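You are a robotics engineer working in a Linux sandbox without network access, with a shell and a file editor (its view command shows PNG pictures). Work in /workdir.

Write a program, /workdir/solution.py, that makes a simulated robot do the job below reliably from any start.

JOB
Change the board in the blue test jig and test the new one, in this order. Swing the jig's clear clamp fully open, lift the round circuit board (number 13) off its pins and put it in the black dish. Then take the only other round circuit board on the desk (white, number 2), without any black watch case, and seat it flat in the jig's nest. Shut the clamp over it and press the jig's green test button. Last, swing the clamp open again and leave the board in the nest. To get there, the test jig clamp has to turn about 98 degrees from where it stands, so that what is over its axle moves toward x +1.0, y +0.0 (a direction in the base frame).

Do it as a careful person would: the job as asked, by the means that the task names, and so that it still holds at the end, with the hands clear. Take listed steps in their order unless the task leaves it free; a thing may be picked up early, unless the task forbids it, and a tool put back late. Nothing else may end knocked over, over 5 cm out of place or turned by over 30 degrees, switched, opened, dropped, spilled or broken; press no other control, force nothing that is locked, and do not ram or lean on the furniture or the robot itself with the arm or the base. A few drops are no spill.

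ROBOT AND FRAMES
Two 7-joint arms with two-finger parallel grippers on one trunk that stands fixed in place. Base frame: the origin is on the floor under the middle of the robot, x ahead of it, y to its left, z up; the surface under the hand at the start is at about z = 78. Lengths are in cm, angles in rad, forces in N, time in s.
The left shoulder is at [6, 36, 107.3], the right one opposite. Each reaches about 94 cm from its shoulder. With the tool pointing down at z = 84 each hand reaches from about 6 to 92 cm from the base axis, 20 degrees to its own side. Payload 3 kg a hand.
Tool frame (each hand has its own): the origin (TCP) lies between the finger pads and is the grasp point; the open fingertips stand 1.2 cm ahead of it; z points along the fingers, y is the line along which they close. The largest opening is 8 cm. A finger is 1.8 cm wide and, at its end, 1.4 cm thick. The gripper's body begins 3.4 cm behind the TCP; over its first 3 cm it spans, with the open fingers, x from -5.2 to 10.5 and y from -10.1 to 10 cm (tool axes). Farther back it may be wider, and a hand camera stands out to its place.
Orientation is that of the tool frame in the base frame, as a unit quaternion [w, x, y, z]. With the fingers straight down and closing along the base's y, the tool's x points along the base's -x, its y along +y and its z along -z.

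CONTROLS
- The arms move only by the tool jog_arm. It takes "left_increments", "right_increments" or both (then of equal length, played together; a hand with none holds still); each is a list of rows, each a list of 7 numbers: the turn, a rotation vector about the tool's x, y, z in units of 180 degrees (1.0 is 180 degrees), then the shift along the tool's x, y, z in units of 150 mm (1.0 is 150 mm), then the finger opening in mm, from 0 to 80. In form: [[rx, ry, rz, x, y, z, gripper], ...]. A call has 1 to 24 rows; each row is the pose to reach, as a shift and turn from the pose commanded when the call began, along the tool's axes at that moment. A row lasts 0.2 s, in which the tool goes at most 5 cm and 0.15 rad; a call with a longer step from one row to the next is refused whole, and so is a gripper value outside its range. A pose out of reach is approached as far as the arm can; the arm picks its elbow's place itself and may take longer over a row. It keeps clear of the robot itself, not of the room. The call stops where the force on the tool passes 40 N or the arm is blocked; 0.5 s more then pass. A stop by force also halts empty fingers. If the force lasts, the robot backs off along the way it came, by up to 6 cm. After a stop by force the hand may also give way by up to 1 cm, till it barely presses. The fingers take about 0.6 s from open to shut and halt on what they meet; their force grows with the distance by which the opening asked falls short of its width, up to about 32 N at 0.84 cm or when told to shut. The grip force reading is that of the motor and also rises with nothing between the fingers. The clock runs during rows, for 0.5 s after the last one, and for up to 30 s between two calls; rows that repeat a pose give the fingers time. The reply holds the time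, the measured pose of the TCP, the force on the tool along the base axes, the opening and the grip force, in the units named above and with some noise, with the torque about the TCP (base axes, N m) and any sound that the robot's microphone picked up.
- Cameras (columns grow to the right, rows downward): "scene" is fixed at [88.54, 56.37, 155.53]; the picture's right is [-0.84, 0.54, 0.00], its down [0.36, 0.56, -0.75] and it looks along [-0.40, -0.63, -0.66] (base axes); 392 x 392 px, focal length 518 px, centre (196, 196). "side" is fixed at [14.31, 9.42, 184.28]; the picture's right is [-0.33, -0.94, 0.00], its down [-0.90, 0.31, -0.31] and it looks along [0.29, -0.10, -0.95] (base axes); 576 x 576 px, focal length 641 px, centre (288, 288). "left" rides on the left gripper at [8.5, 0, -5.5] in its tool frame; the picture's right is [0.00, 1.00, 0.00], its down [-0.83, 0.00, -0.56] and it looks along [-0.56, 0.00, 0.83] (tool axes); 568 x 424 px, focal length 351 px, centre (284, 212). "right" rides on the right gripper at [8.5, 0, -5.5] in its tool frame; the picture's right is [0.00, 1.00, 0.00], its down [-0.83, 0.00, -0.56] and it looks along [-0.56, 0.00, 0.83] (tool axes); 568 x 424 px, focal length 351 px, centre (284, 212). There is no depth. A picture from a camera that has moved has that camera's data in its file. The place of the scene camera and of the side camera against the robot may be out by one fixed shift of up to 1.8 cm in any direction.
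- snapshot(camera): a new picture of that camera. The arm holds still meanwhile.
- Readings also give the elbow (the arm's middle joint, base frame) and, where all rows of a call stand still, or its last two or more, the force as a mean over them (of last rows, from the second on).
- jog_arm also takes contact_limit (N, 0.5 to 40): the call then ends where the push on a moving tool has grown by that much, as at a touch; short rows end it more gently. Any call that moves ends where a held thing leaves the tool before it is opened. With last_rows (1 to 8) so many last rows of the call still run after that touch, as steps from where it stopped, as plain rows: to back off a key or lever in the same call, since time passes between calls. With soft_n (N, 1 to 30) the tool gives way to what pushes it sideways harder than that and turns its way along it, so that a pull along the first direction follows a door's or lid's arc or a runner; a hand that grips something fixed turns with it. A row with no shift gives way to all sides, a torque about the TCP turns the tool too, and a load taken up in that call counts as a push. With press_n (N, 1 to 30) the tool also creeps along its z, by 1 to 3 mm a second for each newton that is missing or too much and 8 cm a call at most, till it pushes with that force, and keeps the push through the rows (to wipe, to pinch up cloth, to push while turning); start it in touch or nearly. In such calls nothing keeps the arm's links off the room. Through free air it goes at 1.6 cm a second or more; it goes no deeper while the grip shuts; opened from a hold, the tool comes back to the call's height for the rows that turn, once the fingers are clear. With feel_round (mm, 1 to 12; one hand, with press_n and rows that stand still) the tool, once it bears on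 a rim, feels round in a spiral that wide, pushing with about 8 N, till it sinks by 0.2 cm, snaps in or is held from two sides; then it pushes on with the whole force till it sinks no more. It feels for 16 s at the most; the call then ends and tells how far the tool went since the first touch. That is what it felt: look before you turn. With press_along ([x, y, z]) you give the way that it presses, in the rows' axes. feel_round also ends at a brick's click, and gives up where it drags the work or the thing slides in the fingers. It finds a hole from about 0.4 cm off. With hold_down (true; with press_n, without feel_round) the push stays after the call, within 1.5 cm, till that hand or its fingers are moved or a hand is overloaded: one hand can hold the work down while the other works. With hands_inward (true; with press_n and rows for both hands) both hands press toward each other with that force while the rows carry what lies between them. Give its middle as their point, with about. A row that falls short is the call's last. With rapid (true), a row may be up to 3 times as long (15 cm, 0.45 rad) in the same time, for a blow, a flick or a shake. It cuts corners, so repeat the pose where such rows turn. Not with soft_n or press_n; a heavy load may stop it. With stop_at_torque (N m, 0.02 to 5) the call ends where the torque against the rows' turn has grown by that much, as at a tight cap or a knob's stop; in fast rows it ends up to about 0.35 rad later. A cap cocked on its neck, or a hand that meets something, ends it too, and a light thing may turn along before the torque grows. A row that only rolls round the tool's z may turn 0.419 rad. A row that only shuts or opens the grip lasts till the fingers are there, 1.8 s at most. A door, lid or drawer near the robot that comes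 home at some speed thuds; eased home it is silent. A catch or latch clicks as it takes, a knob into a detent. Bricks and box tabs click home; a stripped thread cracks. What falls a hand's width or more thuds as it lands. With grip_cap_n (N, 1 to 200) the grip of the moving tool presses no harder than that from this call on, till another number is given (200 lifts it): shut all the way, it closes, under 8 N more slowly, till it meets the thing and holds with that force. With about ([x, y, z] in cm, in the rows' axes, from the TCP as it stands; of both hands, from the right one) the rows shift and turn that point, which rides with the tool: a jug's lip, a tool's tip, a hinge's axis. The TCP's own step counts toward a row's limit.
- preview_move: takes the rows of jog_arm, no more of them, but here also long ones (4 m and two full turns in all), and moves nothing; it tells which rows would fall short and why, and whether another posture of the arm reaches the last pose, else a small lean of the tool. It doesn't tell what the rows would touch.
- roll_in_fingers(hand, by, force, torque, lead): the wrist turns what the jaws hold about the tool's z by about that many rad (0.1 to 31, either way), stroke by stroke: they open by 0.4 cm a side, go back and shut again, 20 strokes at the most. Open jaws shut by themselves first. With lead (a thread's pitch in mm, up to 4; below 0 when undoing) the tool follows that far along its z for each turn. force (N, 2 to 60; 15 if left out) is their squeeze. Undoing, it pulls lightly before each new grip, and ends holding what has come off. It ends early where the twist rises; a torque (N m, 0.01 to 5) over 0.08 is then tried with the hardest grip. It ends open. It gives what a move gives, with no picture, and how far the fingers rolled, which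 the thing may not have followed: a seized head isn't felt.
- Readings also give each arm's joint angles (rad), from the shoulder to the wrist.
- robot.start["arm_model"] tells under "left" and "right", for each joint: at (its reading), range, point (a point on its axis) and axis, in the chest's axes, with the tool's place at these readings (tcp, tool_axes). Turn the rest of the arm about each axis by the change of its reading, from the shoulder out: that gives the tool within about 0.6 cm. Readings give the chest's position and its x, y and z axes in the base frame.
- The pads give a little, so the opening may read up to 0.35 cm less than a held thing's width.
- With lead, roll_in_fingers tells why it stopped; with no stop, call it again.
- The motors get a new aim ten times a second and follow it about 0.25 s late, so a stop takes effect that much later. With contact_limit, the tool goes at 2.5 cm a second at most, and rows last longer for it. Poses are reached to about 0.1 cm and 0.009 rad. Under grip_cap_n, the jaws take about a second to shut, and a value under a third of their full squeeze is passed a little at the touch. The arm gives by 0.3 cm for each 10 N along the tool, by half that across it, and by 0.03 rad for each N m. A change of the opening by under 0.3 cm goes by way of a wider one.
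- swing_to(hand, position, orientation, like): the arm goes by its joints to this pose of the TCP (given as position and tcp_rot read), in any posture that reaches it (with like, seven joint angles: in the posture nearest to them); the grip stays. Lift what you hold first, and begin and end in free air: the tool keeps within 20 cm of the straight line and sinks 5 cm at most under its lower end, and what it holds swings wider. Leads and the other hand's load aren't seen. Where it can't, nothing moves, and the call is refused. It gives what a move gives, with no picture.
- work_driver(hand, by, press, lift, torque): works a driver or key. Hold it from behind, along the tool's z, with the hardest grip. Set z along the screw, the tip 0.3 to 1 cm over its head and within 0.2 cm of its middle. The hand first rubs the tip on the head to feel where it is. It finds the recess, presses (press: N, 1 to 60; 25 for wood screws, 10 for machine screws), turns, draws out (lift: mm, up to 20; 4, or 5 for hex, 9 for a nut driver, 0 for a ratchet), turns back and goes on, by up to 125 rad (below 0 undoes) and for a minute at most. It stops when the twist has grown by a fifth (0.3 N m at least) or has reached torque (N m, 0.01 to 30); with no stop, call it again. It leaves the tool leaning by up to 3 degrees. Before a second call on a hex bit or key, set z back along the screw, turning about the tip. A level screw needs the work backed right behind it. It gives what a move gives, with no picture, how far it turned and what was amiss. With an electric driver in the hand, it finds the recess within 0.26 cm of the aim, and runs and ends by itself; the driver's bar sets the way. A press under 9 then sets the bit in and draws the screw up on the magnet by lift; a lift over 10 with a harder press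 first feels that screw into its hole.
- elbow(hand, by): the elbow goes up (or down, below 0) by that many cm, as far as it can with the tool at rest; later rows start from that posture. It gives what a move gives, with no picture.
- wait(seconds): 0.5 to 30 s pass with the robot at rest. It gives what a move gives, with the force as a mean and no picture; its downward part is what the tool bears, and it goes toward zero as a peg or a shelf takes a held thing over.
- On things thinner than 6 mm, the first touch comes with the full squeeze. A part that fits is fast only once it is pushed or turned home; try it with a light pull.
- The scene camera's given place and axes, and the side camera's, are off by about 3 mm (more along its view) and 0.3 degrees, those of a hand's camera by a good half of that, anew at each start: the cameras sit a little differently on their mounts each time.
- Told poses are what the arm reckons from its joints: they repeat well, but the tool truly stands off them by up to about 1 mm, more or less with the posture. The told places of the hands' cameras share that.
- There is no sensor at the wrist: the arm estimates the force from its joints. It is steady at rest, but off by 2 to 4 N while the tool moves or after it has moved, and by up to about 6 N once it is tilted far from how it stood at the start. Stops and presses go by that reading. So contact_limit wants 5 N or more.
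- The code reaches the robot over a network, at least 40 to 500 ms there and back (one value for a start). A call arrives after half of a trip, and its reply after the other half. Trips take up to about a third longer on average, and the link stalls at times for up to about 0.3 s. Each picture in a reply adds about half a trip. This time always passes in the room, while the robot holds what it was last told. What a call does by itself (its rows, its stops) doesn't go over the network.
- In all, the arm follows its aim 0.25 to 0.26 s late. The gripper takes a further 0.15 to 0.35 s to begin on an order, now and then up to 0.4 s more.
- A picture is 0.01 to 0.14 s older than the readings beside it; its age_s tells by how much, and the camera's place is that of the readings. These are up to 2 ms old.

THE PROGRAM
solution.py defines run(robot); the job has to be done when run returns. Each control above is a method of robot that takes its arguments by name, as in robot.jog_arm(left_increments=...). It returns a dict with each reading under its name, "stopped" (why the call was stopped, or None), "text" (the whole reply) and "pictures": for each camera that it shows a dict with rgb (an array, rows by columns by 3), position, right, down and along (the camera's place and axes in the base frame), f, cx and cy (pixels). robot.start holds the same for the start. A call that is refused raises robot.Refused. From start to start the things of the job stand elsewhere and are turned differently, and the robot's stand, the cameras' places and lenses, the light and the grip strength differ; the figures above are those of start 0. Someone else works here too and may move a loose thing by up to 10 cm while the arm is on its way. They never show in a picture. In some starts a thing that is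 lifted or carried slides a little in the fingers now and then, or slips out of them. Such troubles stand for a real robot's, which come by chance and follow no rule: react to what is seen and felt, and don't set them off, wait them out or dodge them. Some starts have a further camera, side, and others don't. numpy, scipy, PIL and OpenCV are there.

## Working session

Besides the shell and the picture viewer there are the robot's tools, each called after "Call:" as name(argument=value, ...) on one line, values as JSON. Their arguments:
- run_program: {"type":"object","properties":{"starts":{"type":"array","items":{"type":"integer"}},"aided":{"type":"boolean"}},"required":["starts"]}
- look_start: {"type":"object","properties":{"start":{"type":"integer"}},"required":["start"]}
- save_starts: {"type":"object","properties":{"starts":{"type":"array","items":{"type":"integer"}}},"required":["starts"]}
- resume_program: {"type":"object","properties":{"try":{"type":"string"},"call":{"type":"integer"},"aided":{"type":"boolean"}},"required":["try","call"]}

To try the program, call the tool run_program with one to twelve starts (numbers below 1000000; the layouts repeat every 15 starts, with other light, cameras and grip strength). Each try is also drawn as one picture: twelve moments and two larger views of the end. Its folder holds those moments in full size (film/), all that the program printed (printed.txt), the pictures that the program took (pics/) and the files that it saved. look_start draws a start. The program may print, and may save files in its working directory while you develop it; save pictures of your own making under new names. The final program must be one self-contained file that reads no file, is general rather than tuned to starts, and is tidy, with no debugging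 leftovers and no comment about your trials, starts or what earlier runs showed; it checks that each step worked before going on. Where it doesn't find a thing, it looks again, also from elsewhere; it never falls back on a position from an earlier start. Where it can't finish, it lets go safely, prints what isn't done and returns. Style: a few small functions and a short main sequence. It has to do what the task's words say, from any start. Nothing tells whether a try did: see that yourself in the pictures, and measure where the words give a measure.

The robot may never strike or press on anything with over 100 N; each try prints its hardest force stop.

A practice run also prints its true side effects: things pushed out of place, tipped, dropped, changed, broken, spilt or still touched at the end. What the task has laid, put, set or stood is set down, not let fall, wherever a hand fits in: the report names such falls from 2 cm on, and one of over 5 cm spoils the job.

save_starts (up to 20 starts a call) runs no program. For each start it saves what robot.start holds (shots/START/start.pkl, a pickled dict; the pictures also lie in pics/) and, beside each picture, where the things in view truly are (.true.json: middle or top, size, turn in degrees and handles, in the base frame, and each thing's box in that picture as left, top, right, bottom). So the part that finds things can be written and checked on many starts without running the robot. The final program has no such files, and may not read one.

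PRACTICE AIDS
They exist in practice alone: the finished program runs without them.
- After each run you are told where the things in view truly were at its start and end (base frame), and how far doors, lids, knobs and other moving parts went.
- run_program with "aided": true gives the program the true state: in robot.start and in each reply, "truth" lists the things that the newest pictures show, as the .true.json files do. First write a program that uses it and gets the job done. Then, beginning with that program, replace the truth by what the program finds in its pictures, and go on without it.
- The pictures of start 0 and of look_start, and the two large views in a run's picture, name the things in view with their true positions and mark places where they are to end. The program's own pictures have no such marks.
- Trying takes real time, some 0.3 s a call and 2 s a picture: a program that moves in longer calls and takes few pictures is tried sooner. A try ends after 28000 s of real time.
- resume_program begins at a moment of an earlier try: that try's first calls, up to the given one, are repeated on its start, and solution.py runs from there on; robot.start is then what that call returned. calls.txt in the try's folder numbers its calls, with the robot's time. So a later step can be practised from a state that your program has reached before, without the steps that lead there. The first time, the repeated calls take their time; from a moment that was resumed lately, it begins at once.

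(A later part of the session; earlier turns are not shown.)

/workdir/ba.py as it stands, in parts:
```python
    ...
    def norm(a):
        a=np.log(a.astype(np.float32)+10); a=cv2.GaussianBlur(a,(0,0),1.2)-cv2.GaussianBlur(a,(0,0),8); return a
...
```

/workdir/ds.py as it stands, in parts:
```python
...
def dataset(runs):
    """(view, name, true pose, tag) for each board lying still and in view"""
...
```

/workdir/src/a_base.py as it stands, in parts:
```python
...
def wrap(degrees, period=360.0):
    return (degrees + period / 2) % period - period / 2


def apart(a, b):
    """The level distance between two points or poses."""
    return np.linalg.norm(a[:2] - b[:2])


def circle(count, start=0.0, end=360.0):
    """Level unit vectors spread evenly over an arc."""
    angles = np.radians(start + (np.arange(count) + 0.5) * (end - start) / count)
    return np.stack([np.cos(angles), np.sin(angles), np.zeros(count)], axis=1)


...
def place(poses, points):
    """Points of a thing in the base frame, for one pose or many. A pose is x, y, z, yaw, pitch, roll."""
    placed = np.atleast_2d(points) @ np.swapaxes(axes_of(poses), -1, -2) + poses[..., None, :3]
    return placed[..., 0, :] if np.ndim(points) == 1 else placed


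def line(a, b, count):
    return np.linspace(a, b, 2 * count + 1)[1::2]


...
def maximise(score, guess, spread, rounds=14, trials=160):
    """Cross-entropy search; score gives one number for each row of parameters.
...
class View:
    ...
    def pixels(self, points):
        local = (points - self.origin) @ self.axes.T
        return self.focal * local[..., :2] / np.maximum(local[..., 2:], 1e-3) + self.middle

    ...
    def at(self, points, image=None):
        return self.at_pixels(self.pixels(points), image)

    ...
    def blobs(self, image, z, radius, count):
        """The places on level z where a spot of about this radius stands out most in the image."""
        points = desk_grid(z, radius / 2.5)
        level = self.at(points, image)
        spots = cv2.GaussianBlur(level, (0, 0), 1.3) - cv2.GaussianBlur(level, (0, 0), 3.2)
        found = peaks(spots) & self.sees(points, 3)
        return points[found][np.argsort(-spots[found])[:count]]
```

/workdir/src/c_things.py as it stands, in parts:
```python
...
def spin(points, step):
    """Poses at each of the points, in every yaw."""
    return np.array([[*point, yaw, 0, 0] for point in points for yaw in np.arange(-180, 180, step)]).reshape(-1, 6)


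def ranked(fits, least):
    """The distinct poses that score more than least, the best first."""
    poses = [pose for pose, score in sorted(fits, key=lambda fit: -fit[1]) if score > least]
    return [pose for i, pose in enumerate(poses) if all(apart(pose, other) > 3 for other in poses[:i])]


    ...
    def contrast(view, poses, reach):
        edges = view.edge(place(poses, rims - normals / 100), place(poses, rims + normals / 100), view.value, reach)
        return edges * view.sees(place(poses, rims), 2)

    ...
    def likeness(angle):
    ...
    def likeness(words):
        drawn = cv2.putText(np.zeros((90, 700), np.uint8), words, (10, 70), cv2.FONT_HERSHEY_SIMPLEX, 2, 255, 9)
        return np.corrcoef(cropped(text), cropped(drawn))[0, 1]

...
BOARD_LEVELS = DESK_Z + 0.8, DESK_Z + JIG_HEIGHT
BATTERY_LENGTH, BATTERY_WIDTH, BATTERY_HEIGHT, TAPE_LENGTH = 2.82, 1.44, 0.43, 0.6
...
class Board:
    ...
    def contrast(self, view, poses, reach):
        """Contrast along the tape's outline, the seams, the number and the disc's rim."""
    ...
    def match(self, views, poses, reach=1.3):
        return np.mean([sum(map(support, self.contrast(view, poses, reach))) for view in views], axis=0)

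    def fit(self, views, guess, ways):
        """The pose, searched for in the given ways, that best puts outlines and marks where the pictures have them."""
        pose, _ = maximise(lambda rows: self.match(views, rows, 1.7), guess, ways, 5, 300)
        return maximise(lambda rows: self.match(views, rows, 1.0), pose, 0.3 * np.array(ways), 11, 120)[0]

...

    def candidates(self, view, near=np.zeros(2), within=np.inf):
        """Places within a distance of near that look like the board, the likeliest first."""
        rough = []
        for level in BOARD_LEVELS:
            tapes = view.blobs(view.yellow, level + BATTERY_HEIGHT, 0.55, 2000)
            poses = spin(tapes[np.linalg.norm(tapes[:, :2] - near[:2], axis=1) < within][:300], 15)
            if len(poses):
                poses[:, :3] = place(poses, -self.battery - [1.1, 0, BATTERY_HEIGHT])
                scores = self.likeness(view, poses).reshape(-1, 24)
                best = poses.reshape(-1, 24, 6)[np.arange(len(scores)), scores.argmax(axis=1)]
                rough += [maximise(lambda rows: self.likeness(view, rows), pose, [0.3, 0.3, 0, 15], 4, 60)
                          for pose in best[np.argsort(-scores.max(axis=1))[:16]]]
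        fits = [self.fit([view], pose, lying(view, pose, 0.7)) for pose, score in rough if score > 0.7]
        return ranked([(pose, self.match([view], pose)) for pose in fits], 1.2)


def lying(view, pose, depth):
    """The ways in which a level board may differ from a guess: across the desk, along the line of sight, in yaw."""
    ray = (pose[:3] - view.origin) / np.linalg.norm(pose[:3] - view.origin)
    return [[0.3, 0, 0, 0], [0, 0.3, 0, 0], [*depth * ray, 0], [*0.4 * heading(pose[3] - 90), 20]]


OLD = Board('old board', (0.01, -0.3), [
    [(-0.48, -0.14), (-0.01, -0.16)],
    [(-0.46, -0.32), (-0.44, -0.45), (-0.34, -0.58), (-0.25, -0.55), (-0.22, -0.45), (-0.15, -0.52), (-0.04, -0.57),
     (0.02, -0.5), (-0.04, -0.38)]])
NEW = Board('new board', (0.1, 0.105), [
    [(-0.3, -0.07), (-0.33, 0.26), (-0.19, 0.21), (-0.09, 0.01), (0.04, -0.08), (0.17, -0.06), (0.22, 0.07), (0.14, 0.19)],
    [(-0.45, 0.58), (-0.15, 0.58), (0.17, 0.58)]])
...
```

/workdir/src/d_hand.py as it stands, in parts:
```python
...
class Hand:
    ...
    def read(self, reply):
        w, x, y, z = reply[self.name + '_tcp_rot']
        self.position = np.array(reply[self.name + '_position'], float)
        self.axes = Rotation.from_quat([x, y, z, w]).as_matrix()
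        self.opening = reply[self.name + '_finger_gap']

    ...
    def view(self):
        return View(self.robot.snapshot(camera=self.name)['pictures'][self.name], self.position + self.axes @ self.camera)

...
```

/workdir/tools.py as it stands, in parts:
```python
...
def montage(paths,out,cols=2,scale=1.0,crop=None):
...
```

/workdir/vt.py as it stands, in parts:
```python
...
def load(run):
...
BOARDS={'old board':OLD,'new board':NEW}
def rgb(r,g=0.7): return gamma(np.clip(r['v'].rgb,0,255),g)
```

Call:
run_program(starts=[1,4,9], aided=true)

```text
start 1: the program ran to its end; ended at 316 s after 180 calls; force stops 0; side effects: none; picture: runs/018_start1/film.png
truly, at the start (base frame, cm): test jig clamp middle [66.7, 21.5, 83.7], turned to 0.0 degrees (shut 0.0, open 100.0); circuit board middle [66.7, 21.5, 82.5], turned -90.0 degrees; parts dish middle [43.0, 21.2, 79.2], turned 41.0 degrees; circuit board middle [74.6, -10.7, 79.5], turned -90.0 degrees; test jig nest top [66.7, 21.5, 82.0], turned -90.0 degrees; test jig test button middle [58.4, 18.5, 82.1], slid to -0.0 (shut 0.0, open 0.2); charger power switch middle [53.7, 49.9, 81.7], slid to 0.0 (shut 0.0, open 1.2); charger middle [56.5, 41.5, 79.7], turned -90.0 degrees; test jig flash button middle [58.4, 22.9, 82.1], slid to -0.0 (shut 0.0, open 0.2); test jig power switch middle [54.5, 17.9, 82.7], slid to 1.2 (shut 0.0, open 1.2); build list middle [56.0, -20.7, 78.0], its own corners [[51.8, -9.5, 78.0], [48.9, -30.3, 78.0], [60.3, -31.9, 78.0], [63.2, -11.1, 78.0]], 100% lying open; test jig erase button middle [58.4, 14.1, 82.1], slid to -0.0 (shut 0.0, open 0.2); test jig middle [61.5, 18.5, 80.9], turned -90.0 degrees; wristwatch middle [67.1, -10.2, 80.2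], turned -90.0 degrees; twin-tip probe middle [68.0, 44.9, 78.6], turned -90.0 degrees; first part of the stud strap middle [68.2, -6.6, 79.6], turned to -0.3 degrees (shut -40.0, open 40.0)
truly, at the end (base frame, cm): test jig clamp middle [70.8, 22.1, 87.1], turned to 100.0 degrees (shut 0.0, open 100.0); circuit board middle [43.0, 21.3, 78.8], turned -90.0 degrees; parts dish middle [42.9, 21.2, 79.2], turned 41.0 degrees; circuit board middle [66.5, 22.0, 82.5], turned -39.0 degrees; test jig nest top [66.5, 22.0, 82.0], turned -88.0 degrees; test jig test button middle [58.3, 18.7, 82.1], slid to -0.0 (shut 0.0, open 0.2); top gift box lid middle [73.2, -39.5, 94.5], turned to -0.0 degrees (shut 0.0, open 150.0); charger middle [56.5, 41.5, 79.7], turned -90.0 degrees; charger power switch middle [53.7, 49.9, 81.7], slid to 0.0 (shut 0.0, open 1.2); test jig flash button middle [58.1, 23.1, 82.1], slid to -0.0 (shut 0.0, open 0.2); top gift box middle [73.5, -39.6, 91.8], turned -96.0 degrees; test jig power switch middle [54.4, 17.9, 82.7], slid to 1.2 (shut 0.0, open 1.2); middle gift box lid middle [73.6, -39.1, 89.0], turned to -0.0 degrees (shut 0.0, open 150.0); build list middle [56.0, -20.7, 78.0], its own corners [[51.8, -9.5, 78.0], [48.9, -30.3, 78.0], [60.3, -31.9, 78.0], [63.2, -11.1, 78.0]], 100% lying open; middle gift box middle [73.9, -39.1, 86.3], turned -94.0 degrees; antistatic brush middle [56.9, -52.5, 78.6], turned 0.0 degrees
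truly, parts that move: test jig clamp turns from 0 (shut) to 100 (open) degrees: 0 at the start, 0 to 100 on the way, 100 at the end; test jig test button slides from 0 (shut) to 2 (open) mm: -0 at the start, -0 to 2 on the way, -0 at the end; charger power switch slides from 0 (shut) to 12 (open) mm: 0 at the start, 0 to 0 on the way, 0 at the end; test jig flash button slides from 0 (shut) to 2 (open) mm: -0 at the start, -0 to -0 on the way, -0 at the end; test jig power switch slides from 0 (shut) to 12 (open) mm: 12 at the start, 12 to 12 on the way, 12 at the end; test jig erase button slides from 0 (shut) to 2 (open) mm: -0 at the start, -0 to -0 on the way, -0 at the end; first part of the stud strap turns from -40 (shut) to 40 (open) degrees: -0.3 at the start, -0.3 to -0.3 on the way, -0.3 at the end; middle gift box lid turns from 0 (shut) to 150 (open) degrees: -0 at the start, -0 to -0 on the way, -0 at the end

start 4: the program ran to its end; ended at 455 s after 196 calls; force stops 0; side effects: none; picture: runs/018_start4/film.png
truly, at the start (base frame, cm): test jig clamp middle [66.7, 16.5, 83.7], turned to 0.0 degrees (shut 0.0, open 100.0); circuit board middle [66.7, 16.5, 82.5], turned -90.0 degrees; parts dish middle [26.1, -13.3, 79.2], turned -78.0 degrees; circuit board middle [74.6, -15.7, 79.5], turned -90.0 degrees; test jig nest top [66.7, 16.5, 82.0], turned -90.0 degrees; test jig test button middle [58.4, 13.5, 82.1], slid to -0.0 (shut 0.0, open 0.2); lamp head middle [87.3, -31.2, 115.4], turned to -0.0 degrees (shut 0.0, open 80.0); charger power switch middle [53.7, 44.9, 81.7], slid to 0.0 (shut 0.0, open 1.2); wristwatch middle [67.1, -15.2, 80.2], turned -90.0 degrees; first part of the stud strap middle [68.2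, -11.6, 79.6], turned to -0.3 degrees (shut -40.0, open 40.0); charger middle [56.5, 36.5, 79.7], turned -90.0 degrees; second part of the stud strap middle [70.2, -10.5, 79.1], turned to -0.1 degrees (shut -40.0, open 40.0); first part of the holed strap middle [69.4, -17.7, 79.6], turned to 0.3 degrees (shut -40.0, open 40.0); third part of the stud strap middle [72.5, -10.5, 78.9], turned to 0.1 degrees (shut -40.0, open 40.0); last part of the holed strap middle [73.1, -12.0, 79.0], turned to -0.0 degrees (shut -40.0, open 40.0); second part of the holed strap middle [71.4, -16.7, 79.2], turned to 0.4 degrees (shut -40.0, open 40.0)
truly, at the end (base frame, cm): test jig clamp middle [71.2, 16.5, 87.1], turned to 100.0 degrees (shut 0.0, open 100.0); circuit board middle [26.0, -13.2, 78.8], turned -90.0 degrees; parts dish middle [26.1, -13.3, 79.2], turned -78.0 degrees; circuit board middle [66.9, 16.5, 82.5], turned -40.0 degrees; test jig nest top [66.8, 16.5, 82.0], turned -91.0 degrees; test jig test button middle [58.5, 13.6, 82.1], slid to -0.0 (shut 0.0, open 0.2); charger power switch middle [53.7, 44.9, 81.7], slid to 0.0 (shut 0.0, open 1.2); charger middle [56.5, 36.5, 79.7], turned -90.0 degrees; top gift box lid middle [73.2, -44.5, 94.5], turned to -0.0 degrees (shut 0.0, open 150.0); top gift box middle [73.5, -44.6, 91.8], turned -96.0 degrees; build list middle [56.0, -25.7, 78.0], its own corners [[51.8, -14.5, 78.0], [48.9, -35.3, 78.0], [60.3, -36.9, 78.0], [63.2, -16.1, 78.0]], 100% lying open; middle gift box lid middle [73.6, -44.1, 89.0], turned to -0.0 degrees (shut 0.0, open 150.0); test jig flash button middle [58.5, 18.0, 82.1], slid to -0.0 (shut 0.0, open 0.2); test jig power switch middle [54.6, 13.0, 82.7], slid to 1.2 (shut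 0.0, open 1.2); middle gift box middle [73.9, -44.1, 86.3], turned -94.0 degrees; twin-tip probe middle [68.0, 39.9, 78.6], turned -90.0 degrees
truly, parts that move: test jig clamp turns from 0 (shut) to 100 (open) degrees: 0 at the start, 0 to 100 on the way, 100 at the end; test jig test button slides from 0 (shut) to 2 (open) mm: -0 at the start, -0 to -0 on the way, -0 at the end; lamp head turns from 0 (shut) to 80 (open) degrees: -0 at the start, -0 to -0 on the way, -0 at the end; charger power switch slides from 0 (shut) to 12 (open) mm: 0 at the start, 0 to 0 on the way, 0 at the end; first part of the stud strap turns from -40 (shut) to 40 (open) degrees: -0.3 at the start, -0.3 to -0.3 on the way, -0.3 at the end; second part of the stud strap turns from -40 (shut) to 40 (open) degrees: -0.1 at the start, -0.1 to -0.1 on the way, -0.1 at the end; first part of the holed strap turns from -40 (shut) to 40 (open) degrees: 0.3 at the start, 0.3 to 0.6 on the way, 0.6 at the end; third part of the stud strap turns from -40 (shut) to 40 (open) degrees: 0.1 at the start, 0.1 to 0.1 on the way, 0.1 at the end
Not done: the new board is nowhere to be seen

start 9: the program ran to its end; ended at 66 s after 32 calls; force stops 0; side effects: none; picture: runs/018_start9/film.png
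truly, at the start (base frame, cm): test jig clamp middle [71.7, 16.5, 83.7], turned to 0.0 degrees (shut 0.0, open 100.0); circuit board middle [71.7, 16.5, 82.5], turned -90.0 degrees; parts dish middle [34.0, 7.3, 79.2], turned -147.0 degrees; circuit board middle [79.6, -15.7, 79.5], turned -90.0 degrees; test jig nest top [71.7, 16.5, 82.0], turned -90.0 degrees; test jig test button middle [63.4, 13.5, 82.1], slid to -0.0 (shut 0.0, open 0.2); build list middle [61.0, -25.7, 78.0], its own corners [[56.8, -14.5, 78.0], [53.9, -35.3, 78.0], [65.3, -36.9, 78.0], [68.2, -16.1, 78.0]], 100% lying open; test jig power switch middle [59.5, 12.9, 82.7], slid to 1.2 (shut 0.0, open 1.2); test jig flash button middle [63.4, 17.9, 82.1], slid to -0.0 (shut 0.0, open 0.2); wristwatch middle [72.1, -15.2, 80.2], turned -90.0 degrees; charger middle [61.5, 36.5, 79.7], turned -90.0 degrees; charger power switch middle [58.7, 44.9, 81.7], slid to 0.0 (shut 0.0, open 1.2); first part of the stud strap middle [73.2, -11.6, 79.6], turned to -0.3 degrees (shut -40.0, open 40.0); first part of the holed strap middle [74.4, -17.7, 79.6], turned to 0.3 degrees (shut -40.0, open 40.0); test jig erase button middle [63.4, 9.1, 82.1], slid to -0.0 (shut 0.0, open 0.2); second part of the stud strap middle [75.2, -10.5, 79.1], turned to -0.1 degrees (shut -40.0, open 40.0)
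truly, at the end (base frame, cm): test jig clamp middle [76.1, 16.5, 87.1], turned to 100.0 degrees (shut 0.0, open 100.0); circuit board middle [71.8, 16.5, 82.5], turned -90.0 degrees; parts dish middle [34.0, 7.3, 79.2], turned -147.0 degrees; circuit board middle [79.6, -15.7, 79.5], turned -90.0 degrees; test jig nest top [71.8, 16.5, 82.0], turned -90.0 degrees; test jig test button middle [63.4, 13.5, 82.1], slid to -0.0 (shut 0.0, open 0.2); charger power switch middle [58.7, 44.9, 81.7], slid to 0.0 (shut 0.0, open 1.2); charger middle [61.5, 36.5, 79.7], turned -90.0 degrees; build list middle [61.0, -25.7, 78.0], its own corners [[56.8, -14.5, 78.0], [53.9, -35.3, 78.0], [65.3, -36.9, 78.0], [68.2, -16.1, 78.0]], 100% lying open; top gift box lid middle [78.2, -44.5, 94.5], turned to -0.0 degrees (shut 0.0, open 150.0); test jig flash button middle [63.5, 17.9, 82.1], slid to -0.0 (shut 0.0, open 0.2); test jig power switch middle [59.5, 13.0, 82.7], slid to 1.2 (shut 0.0, open 1.2); top gift box middle [78.5, -44.6, 91.8], turned -96.0 degrees; middle gift box lid middle [78.6, -44.1, 89.0], turned to -0.0 degrees (shut 0.0, open 150.0); twin-tip probe middle [73.0, 39.9, 78.6], turned -90.0 degrees; antistatic brush middle [61.9, -57.5, 78.6], turned 0.0 degrees
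truly, parts that move: test jig clamp turns from 0 (shut) to 100 (open) degrees: 0 at the start, 0 to 100 on the way, 100 at the end; test jig test button slides from 0 (shut) to 2 (open) mm: -0 at the start, -0 to -0 on the way, -0 at the end; test jig power switch slides from 0 (shut) to 12 (open) mm: 12 at the start, 12 to 12 on the way, 12 at the end; test jig flash button slides from 0 (shut) to 2 (open) mm: -0 at the start, -0 to -0 on the way, -0 at the end; charger power switch slides from 0 (shut) to 12 (open) mm: 0 at the start, 0 to 0 on the way, 0 at the end; first part of the stud strap turns from -40 (shut) to 40 (open) degrees: -0.3 at the start, -0.3 to -0.3 on the way, -0.3 at the end; first part of the holed strap turns from -40 (shut) to 40 (open) degrees: 0.3 at the start, 0.3 to 0.3 on the way, 0.3 at the end; test jig erase button slides from 0 (shut) to 2 (open) mm: -0 at the start, -0 to -0 on the way, -0 at the end
Not done: row 1 steps farther than a row can; nothing moved
```

```bash
cd /workdir && for s in 1 4 9; do echo == $s; cut -c1-200 runs/018_start$s/log.txt | head -70; done
```

```text
== 1
#4 t=9 find jig [65.39 21.77 82.43 -0.64] [66.75 21.57 82.41 0.05]
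#4 t=9 clamp -1.50 READY
#5 t=36 find jig [66.75 21.57 82.41 0.05] [66.75 21.61 82.41 0.19]
#5 t=36 clamp 99.50 LID OPEN
#8 t=42 find dish [ 44.6  21.4  80.4 -180. ] [ 43.   21.27  80.4 -180. ]
#10 t=49   guess [66.83 21.6 82.3 90.19] [66.74 21.62 82.51 88.71] [0.63 0.71 0.56 0.7 ]
#10 t=49 find old board [66.75 21.61 82.41 0.19] [66.74 21.62 82.51 88.71]
#11 t=52 pick -90 [66.69 21.6 82.59 90.87] [-2.45 -0.39] [0.43 0.33 0.53 0.61]
#11 t=62 grip 2.82 [-0.01 0.07 0.03]
#12 t=70 dish [ 42.96  21.22  80.4 -180. ]
#14 t=86   guess [42.87 21.32 79.06 90.74] [42.92 21.28 78.94 90.22] [0.64 0.79 0.54 1.09]
#14 t=86 find old board [42.95 21.23 83.48 90.02] [42.92 21.28 78.94 90.22]
#18 t=108   guess [ 74.36 -10.65 79.88 130.65] [ 74.56 -10.59 79.65 131.55] [0.65 0.6 0.67 1.01]
#18 t=108 find new board [ 72.02 -8.75 82.43 129.16] [ 74.56 -10.59 79.65 131.55]
#19 t=110 pick 180 [ 74.64 -10.69 79.44 131.02] [1.42 0.48] [0.5 0.55 0.66 0.73]
#19 t=120 grip 1.39 [-0.02 0.  0.01]
#21 t=134 refit [-0.  0.02 0.02] 0.06 [0.4 0.28 0.51 0.3 ]
#21 t=141 nest [66.82 21.52 82.27 1.78] [ -0.04  0.03  0.24 -180. ]
#22 t=154 find jig [66.75 21.61 82.41 0.19] [66.74 21.58 82.42 0.19]
#22 t=154 check NO BOARD [[ 0.14  0.07  0.  181.64]]
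#24 t=161   guess [ 66.82  21.69  82.58 -178.39] [ 66.73  21.65  82.68 -177.85] [0.75 0.74 0.8 0.66]
#24 t=161 find new board [ 66.84  21.55  86.34 -178.22] [ 66.73  21.65  82.68 -177.85]
#25 t=163 pick 180 [ 66.76  21.64  82.63 -177.42] [ 0.51 -1.21] [0.49 0.68 0.68 0.64]
#25 t=174 grip 1.39 [ 0.04 0.03 -0.02]
#27 t=182 refit [ 0.  -0.03 -0.05] 1.44 [0.38 0.33 0.68 0.23]
#27 t=188 nest [66.82 21.6 82.38 -2.89] [ 0.05  0.01  0.26 180.21]
#28 t=194 find jig [66.74 21.58 82.42 0.19] [66.75 21.61 82.41 0.19]
#28 t=194 check NO BOARD [[ 0.18  0.03  0.  147.79]]
#30 t=201   guess [ 66.75  21.68  82.77 -183.66] [ 66.78  21.68  82.66 -183.67] [0.76 0.65 0.78 0.63]
#30 t=201 find new board [ 66.83 21.62 86.38 177.39] [ 66.78  21.68  82.66 -183.67]
#31 t=203 pick 180 [ 66.88  21.67  82.56 -183.96] [ 4.92 -4.19] [0.41 0.65 0.73 0.63]
#31 t=214 grip 1.39 [-0.03 -0.03 0.01]
#33 t=222 refit [-0.  0.01 0.01] 5.61 [0.17 0.36 0.57 0.29]
#33 t=229 nest [66.81 21.59 82.38 -0.47] [ -0.   0.   0.12 180.04]
#34 t=235 find jig [66.75 21.61 82.41 0.19] [66.73 21.61 82.4  0.24]
#34 t=235 check LID OPEN [[  0.03  -0.04  0.  -181.29]]
#35 t=237 find jig [66.73 21.61 82.4  0.24] [66.76 21.61 82.4  0.21]
#35 t=237 clamp 99.00 LID OPEN
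#35 t=259    heard: click
#36 t=263 find jig [66.76 21.61 82.4  0.21] [66.5 21.99 82.41 1.84]
#36 t=263 clamp -1.00 READY
#37 t=265 find jig [66.5 21.99 82.41 1.84] [66.51 22.  82.42 1.81]
#37 t=265 test READY
#37 t=274    heard: click
#38 t=278 find jig [66.51 22.  82.42 1.81] [66.47 22.02 82.4  1.89]
#38 t=278 test TEST 2
#39 t=285 find jig [66.47 22.02 82.4  1.89] [66.5 22.02 82.39 1.86]
#39 t=285 clamp -1.50 FAIL
#40 t=313 find jig [66.5 22.02 82.39 1.86] [66.49 22.04 82.39 2.16]
#40 t=313 clamp 101.50 LID OPEN
== 4
#3 t=10 find jig [66.14 16.  82.43 -1.2 ] [66.76 16.52 82.4 -0.04]
#3 t=10 clamp -1.00 READY
#4 t=37 find jig [66.76 16.52 82.4 -0.04] [66.8 16.52 82.39 -0.62]
#4 t=37 clamp 100.00 LID OPEN
#7 t=45 find dish [ 26.2 -13.  80.4 -180. ] [ 26.14 -13.23  80.4 -180. ]
#9 t=57   guess [66.94 16.5 82.29 88.62] [66.89 16.54 82.45 88.7 ] [0.63 0.52 0.48 0.61]
#9 t=57 find old board [66.8 16.52 82.39 -0.62] [66.89 16.54 82.45 88.7 ]
#10 t=59 pick -90 [66.94 16.58 82.4 88.59] [-0.57 0.48] [0.29 0.46 0.28 0.47]
#12 t=68   guess [66.9 16.54 82.31 88.94] [66.83 16.55 82.5 88.97] [0.63 0.59 0.46 0.6 ]
#12 t=68 find old board [66.89 16.54 82.45 88.7 ] [66.83 16.55 82.5 88.97]
#13 t=71 pick -90 [66.86 16.54 82.44 89.22] [-0.38 0.39] [0.36 0.25 0.49 0.55]
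#13 t=83 grip 2.81 [-0.02 0.03 0. ]
#14 t=96 dish [ 26.11 -13.28  80.4 -180. ]
#16 t=122   guess [ 25.81 -13.21 79.76 89.88] [ 25.93 -13.22 78.94 89.85] [0.67 0.58 0.43 0.97]
#16 t=122 find old board [ 26.13 -13.24 83.56 90.43] [ 25.93 -13.22 78.94 89.85]
#20 t=145   guess [ 74.37 -15.63 79.99 130.06] [ 74.53 -15.57 79.78 131.17] [0.68 0.49 0.63 1.01]
#20 t=145 find new board [ 72.25 -14.37 82.94 128.5 ] [ 74.53 -15.57 79.78 131.17]
#21 t=147 pick 180 [ 74.65 -15.72 79.44 131.69] [1.76 0.64] [0.5 0.57 0.68 0.75]
#21 t=159 grip 1.39 [ 0.03 -0.07 0.02]
#23 t=174 refit [-0.  0.03 -0.12] 0.19 [0.35 0.35 0.58 0.12]
#23 t=182 nest [66.9 16.48 82.31 0.9 ] [ -0.   0.07  0.18 -179.89]
#24 t=196 find jig [66.8 16.52 82.39 -0.62] [66.82 16.49 82.44 -0.66]
#24 t=196 check NO BOARD []
#26 t=206   guess [ 72.6  25.57 82.82 -21.73] [ 71.8  26.2  83.58 -54.87] [0.13 0.1 0.46 0.22]
#27 t=208   guess [ 73.38 21.23 81.79 -19.47] [72.11 20.66 83.93 -0.86] [0.1 0.07 0.13 0.13]
#27 t=208 find new board [ 66.91  16.43  86.34 -179.12] None
#31 t=231   guess [ 25.9 -13.18 79.48 77.33] [ 25.8 -13.19 79.12 68.83] [0.43 0.11 0.09 0.97]
#31 t=231 find new board [ 25.84 -11.48 83.86 78. ] None
#33 t=240   guess [ 25.8 -13.04 81.01 72.62] [ 25.87 -13.16 79.02 69.3 ] [0.46 0.11 0.07 0.99]
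#33 t=240 find new board [ 29.12 -11.54 81.91 69.84] None
#34 t=247 find new board [ 63.47 -48.16  77.92 -101.83] None
#37 t=274    left hand out of reach, approached as far as the arm can: row 7 (row 7: the arm is stretched; short by 1.6 cm and 0.0 ra
#38 t=274 find new board [ 87.15 16.48 78.53 -11.55] None
#41 t=296   guess [ 25.86 -13.28 79.68 72.51] [ 25.81 -13.16 79.12 69.68] [0.47 0.09 0.09 1.04]
#41 t=296 find new board [ 26.95 -14.82 81.59 90.71] None
#44 t=313   guess [ 25.87 -13.17 79.53 70.59] [ 25.82 -13.14 79.04 68.85] [0.45 0.12 0.1 1. ]
#44 t=313 find new board [ 27.04 -12.23 81.3  91.23] None
#49 t=342   guess [ 25.92 -13.19 79.59 76.74] [ 25.85 -13.21 79.04 68.81] [0.46 0.09 0.12 1.02]
#49 t=342 find new board [ 25.72 -11.89 82.68 72.24] None
#51 t=353   guess [ 25.96 -13.16 79.47 76.06] [ 25.83 -13.17 79.05 69.4 ] [0.48 0.1 0.11 1.02]
#51 t=353 find new board [ 28.9 -11.66 81.69 70.68] None
#52 t=360 find new board [ 63.63 -47.76  78.25 -102.94] None
#56 t=391   guess [ 71.48 21.99 83.07 -44.32] [ 70.72 21.7  84.08 -13.97] [0.07 0.14 0.03 0.26]
#57 t=398   guess [ 76.46 12.74 82.53 -14.83] [ 77.75 12.34 81.81 -47.37] [0.09 0.11 0.33 0.24]
#57 t=398 find new board [ 67.45 18.56 80.28 185.86] None
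#60 t=418   guess [ 72.41  7.6  82.45 -24.33] [ 72.83  8.21 81.66 -15.19] [0.13 0.14 0.01 0.33]
#61 t=426   guess [ 72.22 25.17 82.66 -16.3 ] [ 71.34 26.07 83.09 -48.95] [0.1 0.15 0.44 0.25]
#61 t=426 find new board [ 67.01  16.08  81.9 -180.65] None
== 9
#3 t=8 find jig [71.71 15.91 82.43 -0.06] [71.76 16.54 82.28 -0.12]
#3 t=8 clamp -1.00 READY
#4 t=37 find jig [71.76 16.54 82.28 -0.12] [71.8 16.59 82.27 -0.45]
#4 t=37 clamp 99.50 LID OPEN
#7 t=45 find dish [ 34.2  7.  80.4 -180. ] [ 34.02  7.36  80.4 -180. ]
#9 t=56   guess [ 77.16 21.21 82.87 -19.65] [ 76.65 21.83 83.94 -25.96] [0.08 0.04 0.26 0.2 ]
#9 t=59    left hand out of reach, approached as far as the arm can: row 9 (row 9: the arm is stretched; short by 0.6 cm and 0.122 
```

```bash
cd /workdir && cat > t1.py <<'E'
from vt import *
R4=load('018_start4'); R9=load('018_start9')
ims=[rgb(R4[i]) for i in (21,22,23,24)]+[rgb(R9[i]) for i in (3,7)]
for i in (21,22,23,24): print(i,R4[i]['tag'],R4[i]['cam'])
montage(ims,'o.png',cols=2)
E
python3 t1.py
```

```text
21 lay_in_nest<transfer<seat_new_board right
22 lay_in_nest<transfer<seat_new_board right
23 examine<find<jig left
24 examine<find<board left
```

View /workdir/o.png

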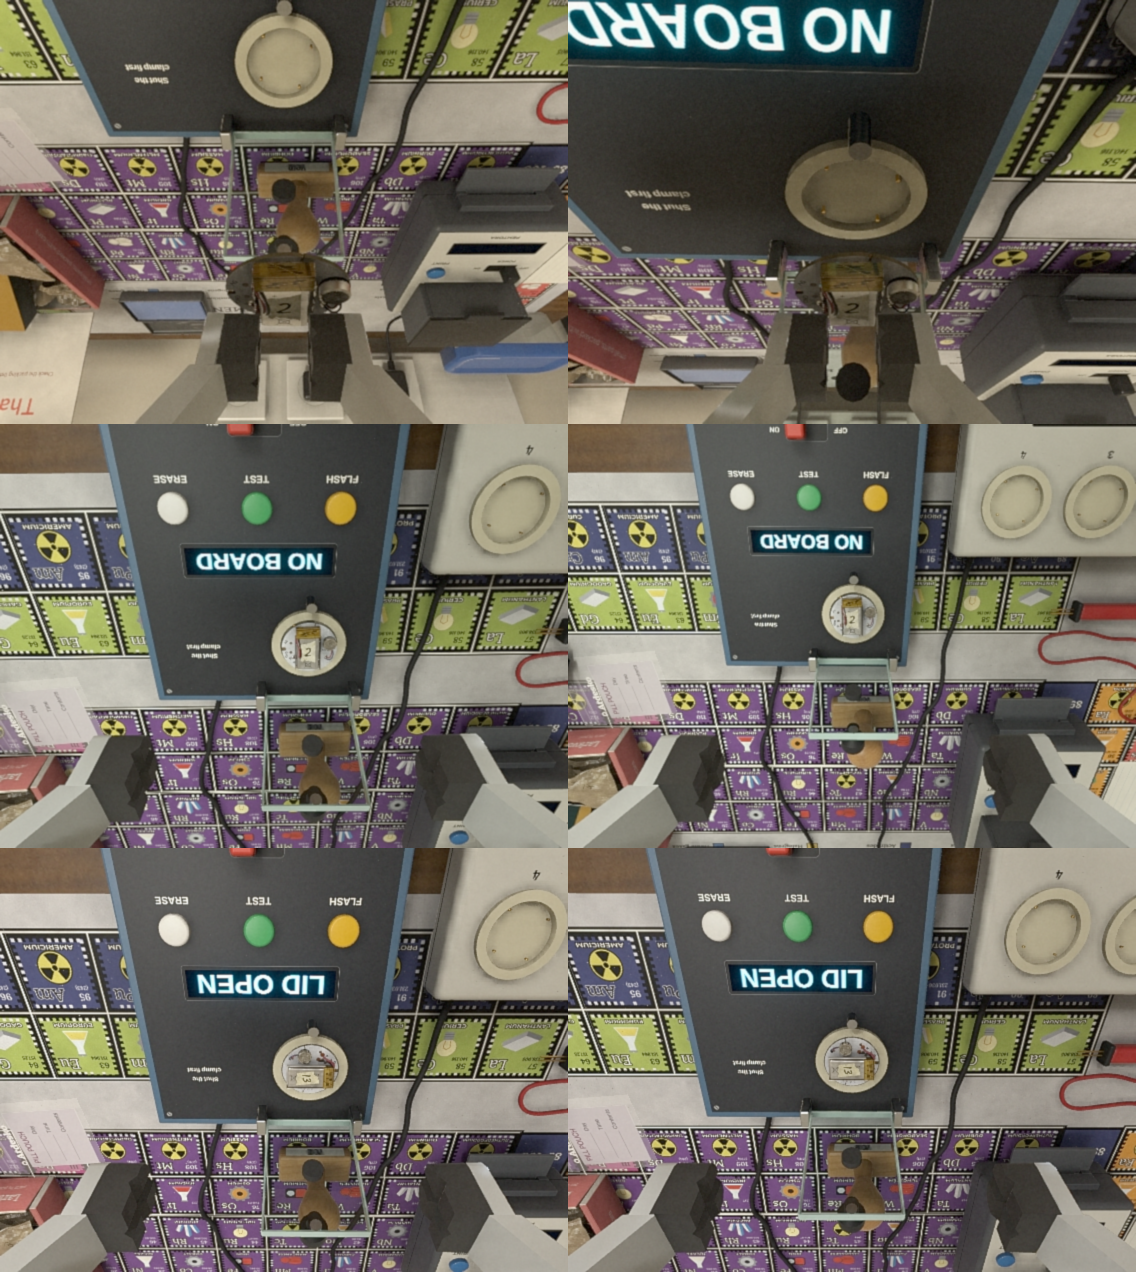

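```bash
cd /workdir && cat > t1.py <<'E'
from vt import *
R4=load('018_start4'); R9=load('018_start9')
def parts(self, view, poses):
        tape = place(poses, self.battery + line([1.1, -0.6, BATTERY_HEIGHT], [1.1, 0.6, BATTERY_HEIGHT], 5))
        disc = place(poses, np.vstack([1.4 * circle(12, 50, 310), 0.6 * circle(6, 70, 290)]))
        yellow, amber = view.at(disc, view.yellow), view.at(tape, view.yellow)
        taped = np.quantile(amber, 0.3, axis=-1) - np.quantile(yellow, 0.85, axis=-1)
        hue = view.at(tape, view.green).mean(axis=-1) / np.maximum(amber.mean(axis=-1), 0.1)
        tint = np.quantile(np.hypot(yellow, view.at(disc, view.green)), 0.75, axis=-1)
        light = np.quantile(view.at(disc, view.light), 0.2, axis=-1)
        rim, beyond = (np.log(view.at(place(poses, radius * circle(24)), view.rgb) + 15) for radius in (1.45, 2.15))
        outline = np.quantile(np.abs(rim - beyond).max(axis=-1), 0.25, axis=-1)
        parts = np.array([taped / 0.25, (0.35 - np.abs(hue + 0.32)) / 0.17, (0.35 - tint) / 0.17, (light + 1.5) / 0.6])
        return parts, outline
for R,i,B,g in ((R4,23,NEW,[66.9,16.5,82.5,180,0,0]),(R4,24,NEW,[66.9,16.5,82.5,180,0,0]),(R9,3,OLD,[71.8,16.55,82.4,90,0,0]),(R9,7,OLD,[71.8,16.55,82.4,90,0,0])):
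    v=R[i]['v']; g=np.array(g,float); p=B.fit([v],g,lying(v,g,0.7)); print(p,B.match([v],p),B.likeness(v,p),parts(B,v,p), np.array([*map(support,B.contrast(v,p,1.3))]))
    tapes=v.blobs(v.yellow,82.4+.43,0.55,2000); tapes=tapes[np.linalg.norm(tapes[:,:2]-g[:2],axis=1)<14]
    t=place(p,B.battery+[1.1,0,.43]); d=np.linalg.norm(tapes[:,:2]-t[:2],axis=1); print('  blob',len(tapes),d.argmin(),d.min())
    print('  ',[ (c[:4],B.match([v],c)) for c in B.candidates(v,g,14)])
E
python3 t1.py
```

```text
[ 66.85  16.51  82.64 181.09   0.     0.  ] 2.385773 1.5259706 (array([3.27, 1.51, 1.43, 1.33], dtype=float32), np.float32(0.19902384)) [0.76 0.49 0.56 0.58]
  blob 135 5 0.16489794060528562
   [(array([ 70.76,  24.68,  83.57, -29.34]), np.float32(1.3334174))]
[ 66.83  16.54  82.74 181.22   0.     0.  ] 2.1953068 1.5004413 (array([3.21, 1.5 , 1.43, 1.61], dtype=float32), np.float32(0.14598012)) [0.78 0.4  0.44 0.57]
  blob 141 7 0.21502565538170762
   [(array([ 72.6 ,  25.57,  82.82, -21.73]), np.float32(1.3286867)), (array([ 73.38,  21.23,  81.79, -19.47]), np.float32(1.2497337)), (array([ 72.05,  12.41,  83.5 , -29.45]), np.float32(1.2221076))]
[71.83 16.6  82.3  88.79  0.    0.  ] 2.3565423 1.4291487 (array([2.5 , 1.63, 1.24, 1.13], dtype=float32), np.float32(0.1795429)) [0.7  0.63 0.46 0.57]
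  blob 135 8 0.045538413889677956
   [(array([71.8 , 16.6 , 82.36, 88.31]), np.float32(2.3485699)), (array([80.83, 12.19, 82.93, -6.54]), np.float32(1.4837894)), (array([77.27, 25.21, 82.11, -1.17]), np.float32(1.4270526)), (array([ 78.01,   8.11,  81.47, -46.27]), np.float32(1.405144)), (array([ 77.24,  21.  ,  82.27, -18.3 ]), np.float32(1.2975172))]
[71.85 16.58 82.31 88.13  0.    0.  ] 2.2855883 1.4260702 (array([2.4 , 1.64, 1.28, 1.31], dtype=float32), np.float32(0.16286933)) [0.68 0.61 0.44 0.56]
  blob 134 7 0.4289200770102678
   [(array([ 77.16,  21.21,  82.87, -19.65]), np.float32(1.4225347)), (array([ 80.02,  11.42,  79.18, -10.64]), np.float32(1.3749918)), (array([73.22, 16.75, 79.23, 79.42]), np.float32(1.3023642)), (array([ 77.36,   8.19,  82.52, -22.67]), np.float32(1.2962416))]
```

```bash
cd /workdir && cat > t2.py <<'E'
from vt import *
R4=load('018_start4'); R9=load('018_start9')
for R,i,B,g in ((R4,23,NEW,[66.9,16.5,82.5,180,0,0]),(R4,24,NEW,[66.9,16.5,82.5,180,0,0]),(R9,3,OLD,[71.8,16.55,82.4,90,0,0]),(R9,7,OLD,[71.8,16.55,82.4,90,0,0])):
    view=R[i]['v']; g=np.array(g,float); self=B
    for level in BOARD_LEVELS[1:]:
            tapes = view.blobs(view.yellow, level + BATTERY_HEIGHT, 0.55, 2000)
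            poses = spin(tapes[np.linalg.norm(tapes[:, :2] - g[:2], axis=1) < 14][:300], 15)
            poses[:, :3] = place(poses, -self.battery - [1.1, 0, BATTERY_HEIGHT])
            scores = self.likeness(view, poses).reshape(-1, 24)
            best = poses.reshape(-1, 24, 6)[np.arange(len(scores)), scores.argmax(axis=1)]
            o=np.argsort(-scores.max(axis=1))
            for k,j in enumerate(o):
                if apart(best[j],g)<1.5:
                    p,s=maximise(lambda rows: self.likeness(view, rows), best[j], [0.3, 0.3, 0, 15], 4, 60)
                    f=self.fit([view], p, lying(view, p, 0.7))
                    print(i,k,best[j][:4],scores[j].max(),p[:4],s,f[:4],self.match([view],f))
            print(scores.max(axis=1)[o[:20]])
E
python3 t2.py
```

```text
23 0 [ 66.91  15.89  82.4  150.  ] 1.7126741 [ 66.73  15.82  82.4  150.7 ] 1.7632538 [ 66.97  15.81  82.45 144.29] 1.1599047
23 23 [ 66.89  17.47  82.4  105.  ] 0.29978502 [67.1  17.19 82.4  94.84] 0.5180656 [66.42 17.2  83.05 79.5 ] 0.82079345
23 25 [ 67.54  16.29  82.4  -45.  ] 0.21448453 [ 67.42  16.12  82.4  -54.92] 0.38034454 [ 67.77  15.98  81.8  -39.56] 0.9402766
23 28 [  67.35   15.61   82.4  -105.  ] 0.18494806 [  67.27   15.77   82.4  -111.91] 0.33875263 [  67.43   15.89   82.1  -112.43] 0.87940955
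23 35 [ 67.26  17.38  82.4  -90.  ] 0.09333426 [ 67.15  17.28  82.4  -78.85] 0.21593933 [ 67.2   17.33  81.77 -70.9 ] 0.7293456
[1.71 1.24 1.22 0.96 0.86 0.8  0.77 0.7  0.68 0.63 0.61 0.57 0.54 0.47 0.46 0.43 0.42 0.42 0.42 0.4 ]
24 0 [  66.59   17.31   82.4  -150.  ] 1.6960756 [  66.62   17.36   82.4  -149.22] 1.7322537 [  66.64   17.18   83.02 -146.23] 1.1617528
24 22 [ 67.76  16.51  82.4  -45.  ] 0.3831235 [ 67.72  16.46  82.4  -49.36] 0.41465104 [ 66.92  16.05  83.31 -33.25] 0.9614868
24 23 [ 66.89  17.47  82.4  105.  ] 0.369715 [ 66.79  17.41  82.4  101.53] 0.43352193 [ 66.22  17.04  82.63 110.3 ] 0.9105431
24 27 [67.69 16.59 82.4  30.  ] 0.3344792 [67.76 16.61 82.4  38.17] 0.4717577 [67.77 16.64 81.98  9.91] 0.9910867
24 42 [ 66.95  17.31  82.4  -75.  ] 0.15619367 [ 66.86  17.25  82.4  -76.4 ] 0.23934442 [ 67.69  17.41  80.75 -83.96] 0.82568336
[1.7  1.38 1.04 0.97 0.95 0.91 0.85 0.83 0.79 0.72 0.68 0.64 0.62 0.61 0.56 0.54 0.54 0.51 0.47 0.42]
3 0 [ 72.5   16.61  82.4  120.  ] 1.6387752 [ 72.22  16.48  82.4  101.51] 1.7237095 [71.8  16.6  82.36 88.31] 2.3485699
3 20 [ 72.34  15.97  82.4  -60.  ] 0.2809435 [ 72.32  15.9   82.4  -71.06] 0.3773117 [ 72.77  16.18  81.75 -90.01] 1.2502455
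3 22 [71.09 15.88 82.4  30.  ] 0.26291737 [71.24 15.73 82.4  48.57] 0.5411581 [71.16 16.06 82.52 35.56] 0.9720943
3 27 [  70.49   16.62   82.4  -165.  ] 0.22453085 [  70.49   16.52   82.4  -168.99] 0.31402913 [  70.09   16.55   83.28 -141.62] 1.1344309
3 31 [ 71.62  15.53  82.4  -90.  ] 0.11007552 [ 71.67  15.69  82.4  -85.87] 0.35898507 [ 72.    15.93  82.15 -92.6 ] 0.9357363
[1.64 1.31 1.27 1.23 1.12 0.97 0.82 0.81 0.64 0.59 0.59 0.58 0.54 0.48 0.44 0.41 0.41 0.34 0.32 0.3 ]
7 0 [70.95 16.91 82.4  60.  ] 1.5528771 [70.96 16.92 82.4  64.58] 1.6454296 [71.71 16.98 81.21 54.81] 1.100032
7 24 [72.19 15.82 82.4   0.  ] 0.28559315 [72.22 15.9  82.4   5.19] 0.33341593 [73.16 15.79 80.6   5.12] 0.99158776
7 25 [71.05 16.18 82.4  15.  ] 0.27783132 [71.06 16.23 82.4  19.28] 0.5655087 [71.51 16.11 82.   29.32] 1.0344008
7 34 [  70.45   16.32   82.4  -180.  ] 0.19816582 [  70.54   16.56   82.4  -176.03] 0.30287397 [  70.92   16.69   81.64 -148.42] 0.9502231
[1.55 1.28 1.26 1.21 1.06 0.96 0.96 0.81 0.79 0.67 0.67 0.62 0.6  0.57 0.52 0.48 0.45 0.42 0.39 0.38]
```

```bash
cd /workdir && cat ds.py; ls *.py exp runs | head -120
```

```text
from vt import *
def dataset(runs):
    """(view, name, true pose, tag) for each board lying still and in view"""
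    out=[]
    for run in runs:
        for i,r in enumerate(load(run)):
            B=tr(r,'circuit board') if r['truth'] else []
            if len(B)!=2: continue
            for t,name,off in zip(B,('old board','new board'),(180,220)):
                p=np.r_[t['centre'],t['yaw']+off,0,0]-[0,0,0.1,0,0,0]
                held=any(np.linalg.norm(np.array(r['last'][h+'_position'])-p[:3])<2.5 and r['last'][h+'_grasp_force']>5 for h in('left','right'))
                if r['v'].sees(p[:3],25): out.append(dict(v=r['v'],name=name,p=p,run=run,i=i,cam=r['cam'],tag=r['tag'],held=held,tilt=t.get('tilt'),d=np.linalg.norm(p[:3]-r['v'].origin),last=r['last']))
    return out
ba.py
base.py
ds.py
e1.py
e_job_v1.py
fing.py
kin.py
solution.py
t1.py
t10.py
t11.py
t12.py
t13.py
t14.py
t15.py
t16.py
t17.py
t18.py
t19.py
t2.py
t20.py
t21.py
t22.py
t23.py
t24.py
t25.py
t3.py
t4.py
t5.py
t5b.py
t6.py
t7.py
t8.py
t9.py
tools.py
vt.py

exp:
collect.py
drift.py

runs:
002_start0
003_start0
004_start0
005_start0
006_start0
007_start0
008_start0
009_start0
009_start1
009_start3
009_start9
010_start0
011_start0
012_start0
013_start0
014_start0
015_start1
015_start4
015_start9
016_start0
016_start5
017_start0
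018_start1
018_start4
018_start9
```

```bash
cd /workdir && cp -r src src_v2 && python3 - <<'E'
s=open('src/c_things.py').read()
a=s.index("    def candidates(self, view, near"); b=s.index("def lying(")
s=s[:a]+'''    def candidates(self, view, near=np.zeros(2), within=np.inf):
        """Places within a distance of near that look like the board, the likeliest first."""
        def by_tape(poses):
            return np.concatenate([place(poses, -self.battery - [1.1, 0, BATTERY_HEIGHT]), poses[..., 3:]], axis=-1)

        def likeness(poses):
            return self.likeness(view, by_tape(poses))

        rough = []
        for level in BOARD_LEVELS:
            tapes = view.blobs(view.yellow, level + BATTERY_HEIGHT, 0.55, 2000)
            poses = spin(tapes[np.linalg.norm(tapes[:, :2] - near[:2], axis=1) < within][:300], 15)
            if len(poses):
                scores = likeness(poses).reshape(-1, 24)
                best = poses.reshape(-1, 24, 6)[np.arange(len(scores)), scores.argmax(axis=1)]
                rough += [maximise(likeness, pose, [0.3, 0.3, 0, 15], 4, 60) for pose in best[np.argsort(-scores.max(axis=1))[:16]]]
        guesses = [by_tape(maximise(lambda rows: self.match([view], by_tape(rows), 2), pose, [0.4, 0.4, 0, 45], 3, 400)[0])
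                   for pose, score in rough if score > 0.7]
        fits = [self.fit([view], pose, lying(view, pose, 0.7)) for pose in guesses]
        return ranked([(pose, self.match([view], pose)) for pose in fits], 1.2)


'''+s[b:]
open('src/c_things.py','w').write(s)
E
cat > t3.py <<'E'
from ds import *
import sys,time
D=dataset(['015_start1','015_start4','015_start9','018_start1','018_start4','018_start9','016_start0','016_start5'])
D=[d for d in D if not d['held'] and d['cam'] in('left','right') and 16<d['d']<30]
print(len(D)); k=int(sys.argv[1]); bad=0;t0=time.time();n=0
for d in D[k::2]:
    B=BOARDS[d['name']]; c=B.candidates(d['v'],d['p'],14); n+=1
    ok=[i for i,p in enumerate(c) if np.linalg.norm(d['v'].pixels(p[:3])-d['v'].pixels(d['p'][:3]))<6 and abs(wrap(p[3]-d['p'][3]))<10]
    if ok[:1]!=[0]: bad+=1; print(d['run'],d['i'],d['name'],d['tag'][:25],'%.0f'%d['d'],d['p'][:4],ok,[(p[:4],round(float(B.match([d['v']],p)),2)) for p in c[:1]])
print(bad,n,(time.time()-t0)/n)
E
(OMP_NUM_THREADS=1 python3 t3.py 0 > o0.txt &  OMP_NUM_THREADS=1 python3 t3.py 1 > o1.txt; wait); cat o0.txt o1.txt
```

```text
134
015_start4 1 old board examine<find<jig 23 [66.7 16.5 82.4 90. ] [] [(array([ 72.73,  21.17,  81.73, -19.48]), 1.4)]
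015_start9 1 old board examine<find<jig 22 [71.7 16.5 82.4 90. ] [3] [(array([77.76, 25.32, 81.65, -0.21]), 1.44)]
018_start1 3 old board examine<find<jig 22 [66.7 21.5 82.4 90. ] [5] [(array([75.93, 17.21, 82.98, -5.99]), 1.55)]
018_start1 35 new board examine<find<jig 22 [ 66.5  21.9  82.4 180. ] [] [(array([ 71.13,  29.94,  83.18, -37.11]), 1.39)]
018_start1 37 new board examine<find<jig 22 [ 66.5  21.9  82.4 180. ] [] [(array([ 71.54,  25.52,  82.86, -13.17]), 1.39)]
018_start9 2 old board examine<find<jig 22 [71.7 16.5 82.4 90. ] [4] [(array([81.02, 11.96, 82.85, -6.43]), 1.51)]
016_start0 1 old board examine<find<jig 22 [66.7 11.5 82.4 90. ] [] [(array([  74.61,    7.83,   80.01, -181.63]), 1.47)]
016_start5 1 old board examine<find<jig 23 [66.7 16.5 82.4 90. ] [] [(array([ 71.03,  16.99,  83.68, -86.85]), 1.36)]
8 67 3.271289615488764
```

```bash
cd /workdir && wc -l o0.txt o1.txt; free -m; OMP_NUM_THREADS=1 python3 t3.py 1 2>&1 | tail -20
```

```text
  0 o0.txt
 10 o1.txt
 10 total
               total        used        free      shared  buff/cache   available
Mem:            3984         347        3664          13         192        3636
Swap:              0           0           0
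134
015_start4 1 old board examine<find<jig 23 [66.7 16.5 82.4 90. ] [] [(array([ 72.73,  21.17,  81.73, -19.48]), 1.4)]
015_start9 1 old board examine<find<jig 22 [71.7 16.5 82.4 90. ] [3] [(array([77.76, 25.32, 81.65, -0.21]), 1.44)]
018_start1 3 old board examine<find<jig 22 [66.7 21.5 82.4 90. ] [5] [(array([75.93, 17.21, 82.98, -5.99]), 1.55)]
018_start1 35 new board examine<find<jig 22 [ 66.5  21.9  82.4 180. ] [] [(array([ 71.13,  29.94,  83.18, -37.11]), 1.39)]
018_start1 37 new board examine<find<jig 22 [ 66.5  21.9  82.4 180. ] [] [(array([ 71.54,  25.52,  82.86, -13.17]), 1.39)]
018_start9 2 old board examine<find<jig 22 [71.7 16.5 82.4 90. ] [4] [(array([81.02, 11.96, 82.85, -6.43]), 1.51)]
016_start0 1 old board examine<find<jig 22 [66.7 11.5 82.4 90. ] [] [(array([  74.61,    7.83,   80.01, -181.63]), 1.47)]
016_start5 1 old board examine<find<jig 23 [66.7 16.5 82.4 90. ] [] [(array([ 71.03,  16.99,  83.68, -86.85]), 1.36)]
8 67 3.134785698420966
```

```bash
cd /workdir && OMP_NUM_THREADS=1 python3 t3.py 0 2>&1 | tail -20
```

```text
134
015_start1 1 old board examine<find<jig 23 [66.7 21.5 82.4 90. ] [] [(array([ 75.72,  17.12,  82.85, -10.87]), 1.53)]
018_start1 2 old board examine<find<jig 23 [66.7 21.5 82.4 90. ] [4] [(array([75.65, 17.12, 82.9 , -9.81]), 1.59)]
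018_start1 36 new board examine<find<jig 22 [ 66.5  21.9  82.4 180. ] [] [(array([ 71.62,  25.47,  82.8 , -13.93]), 1.34)]
018_start1 38 new board examine<find<jig 22 [ 66.5  21.9  82.4 180. ] [] [(array([ 71.03,  29.95,  83.17, -31.47]), 1.36)]
018_start4 2 old board examine<find<jig 23 [66.7 16.5 82.4 90. ] [] [(array([  74.65,   12.58,   79.88, -180.21]), 1.49)]
5 67 2.87731063188012
```

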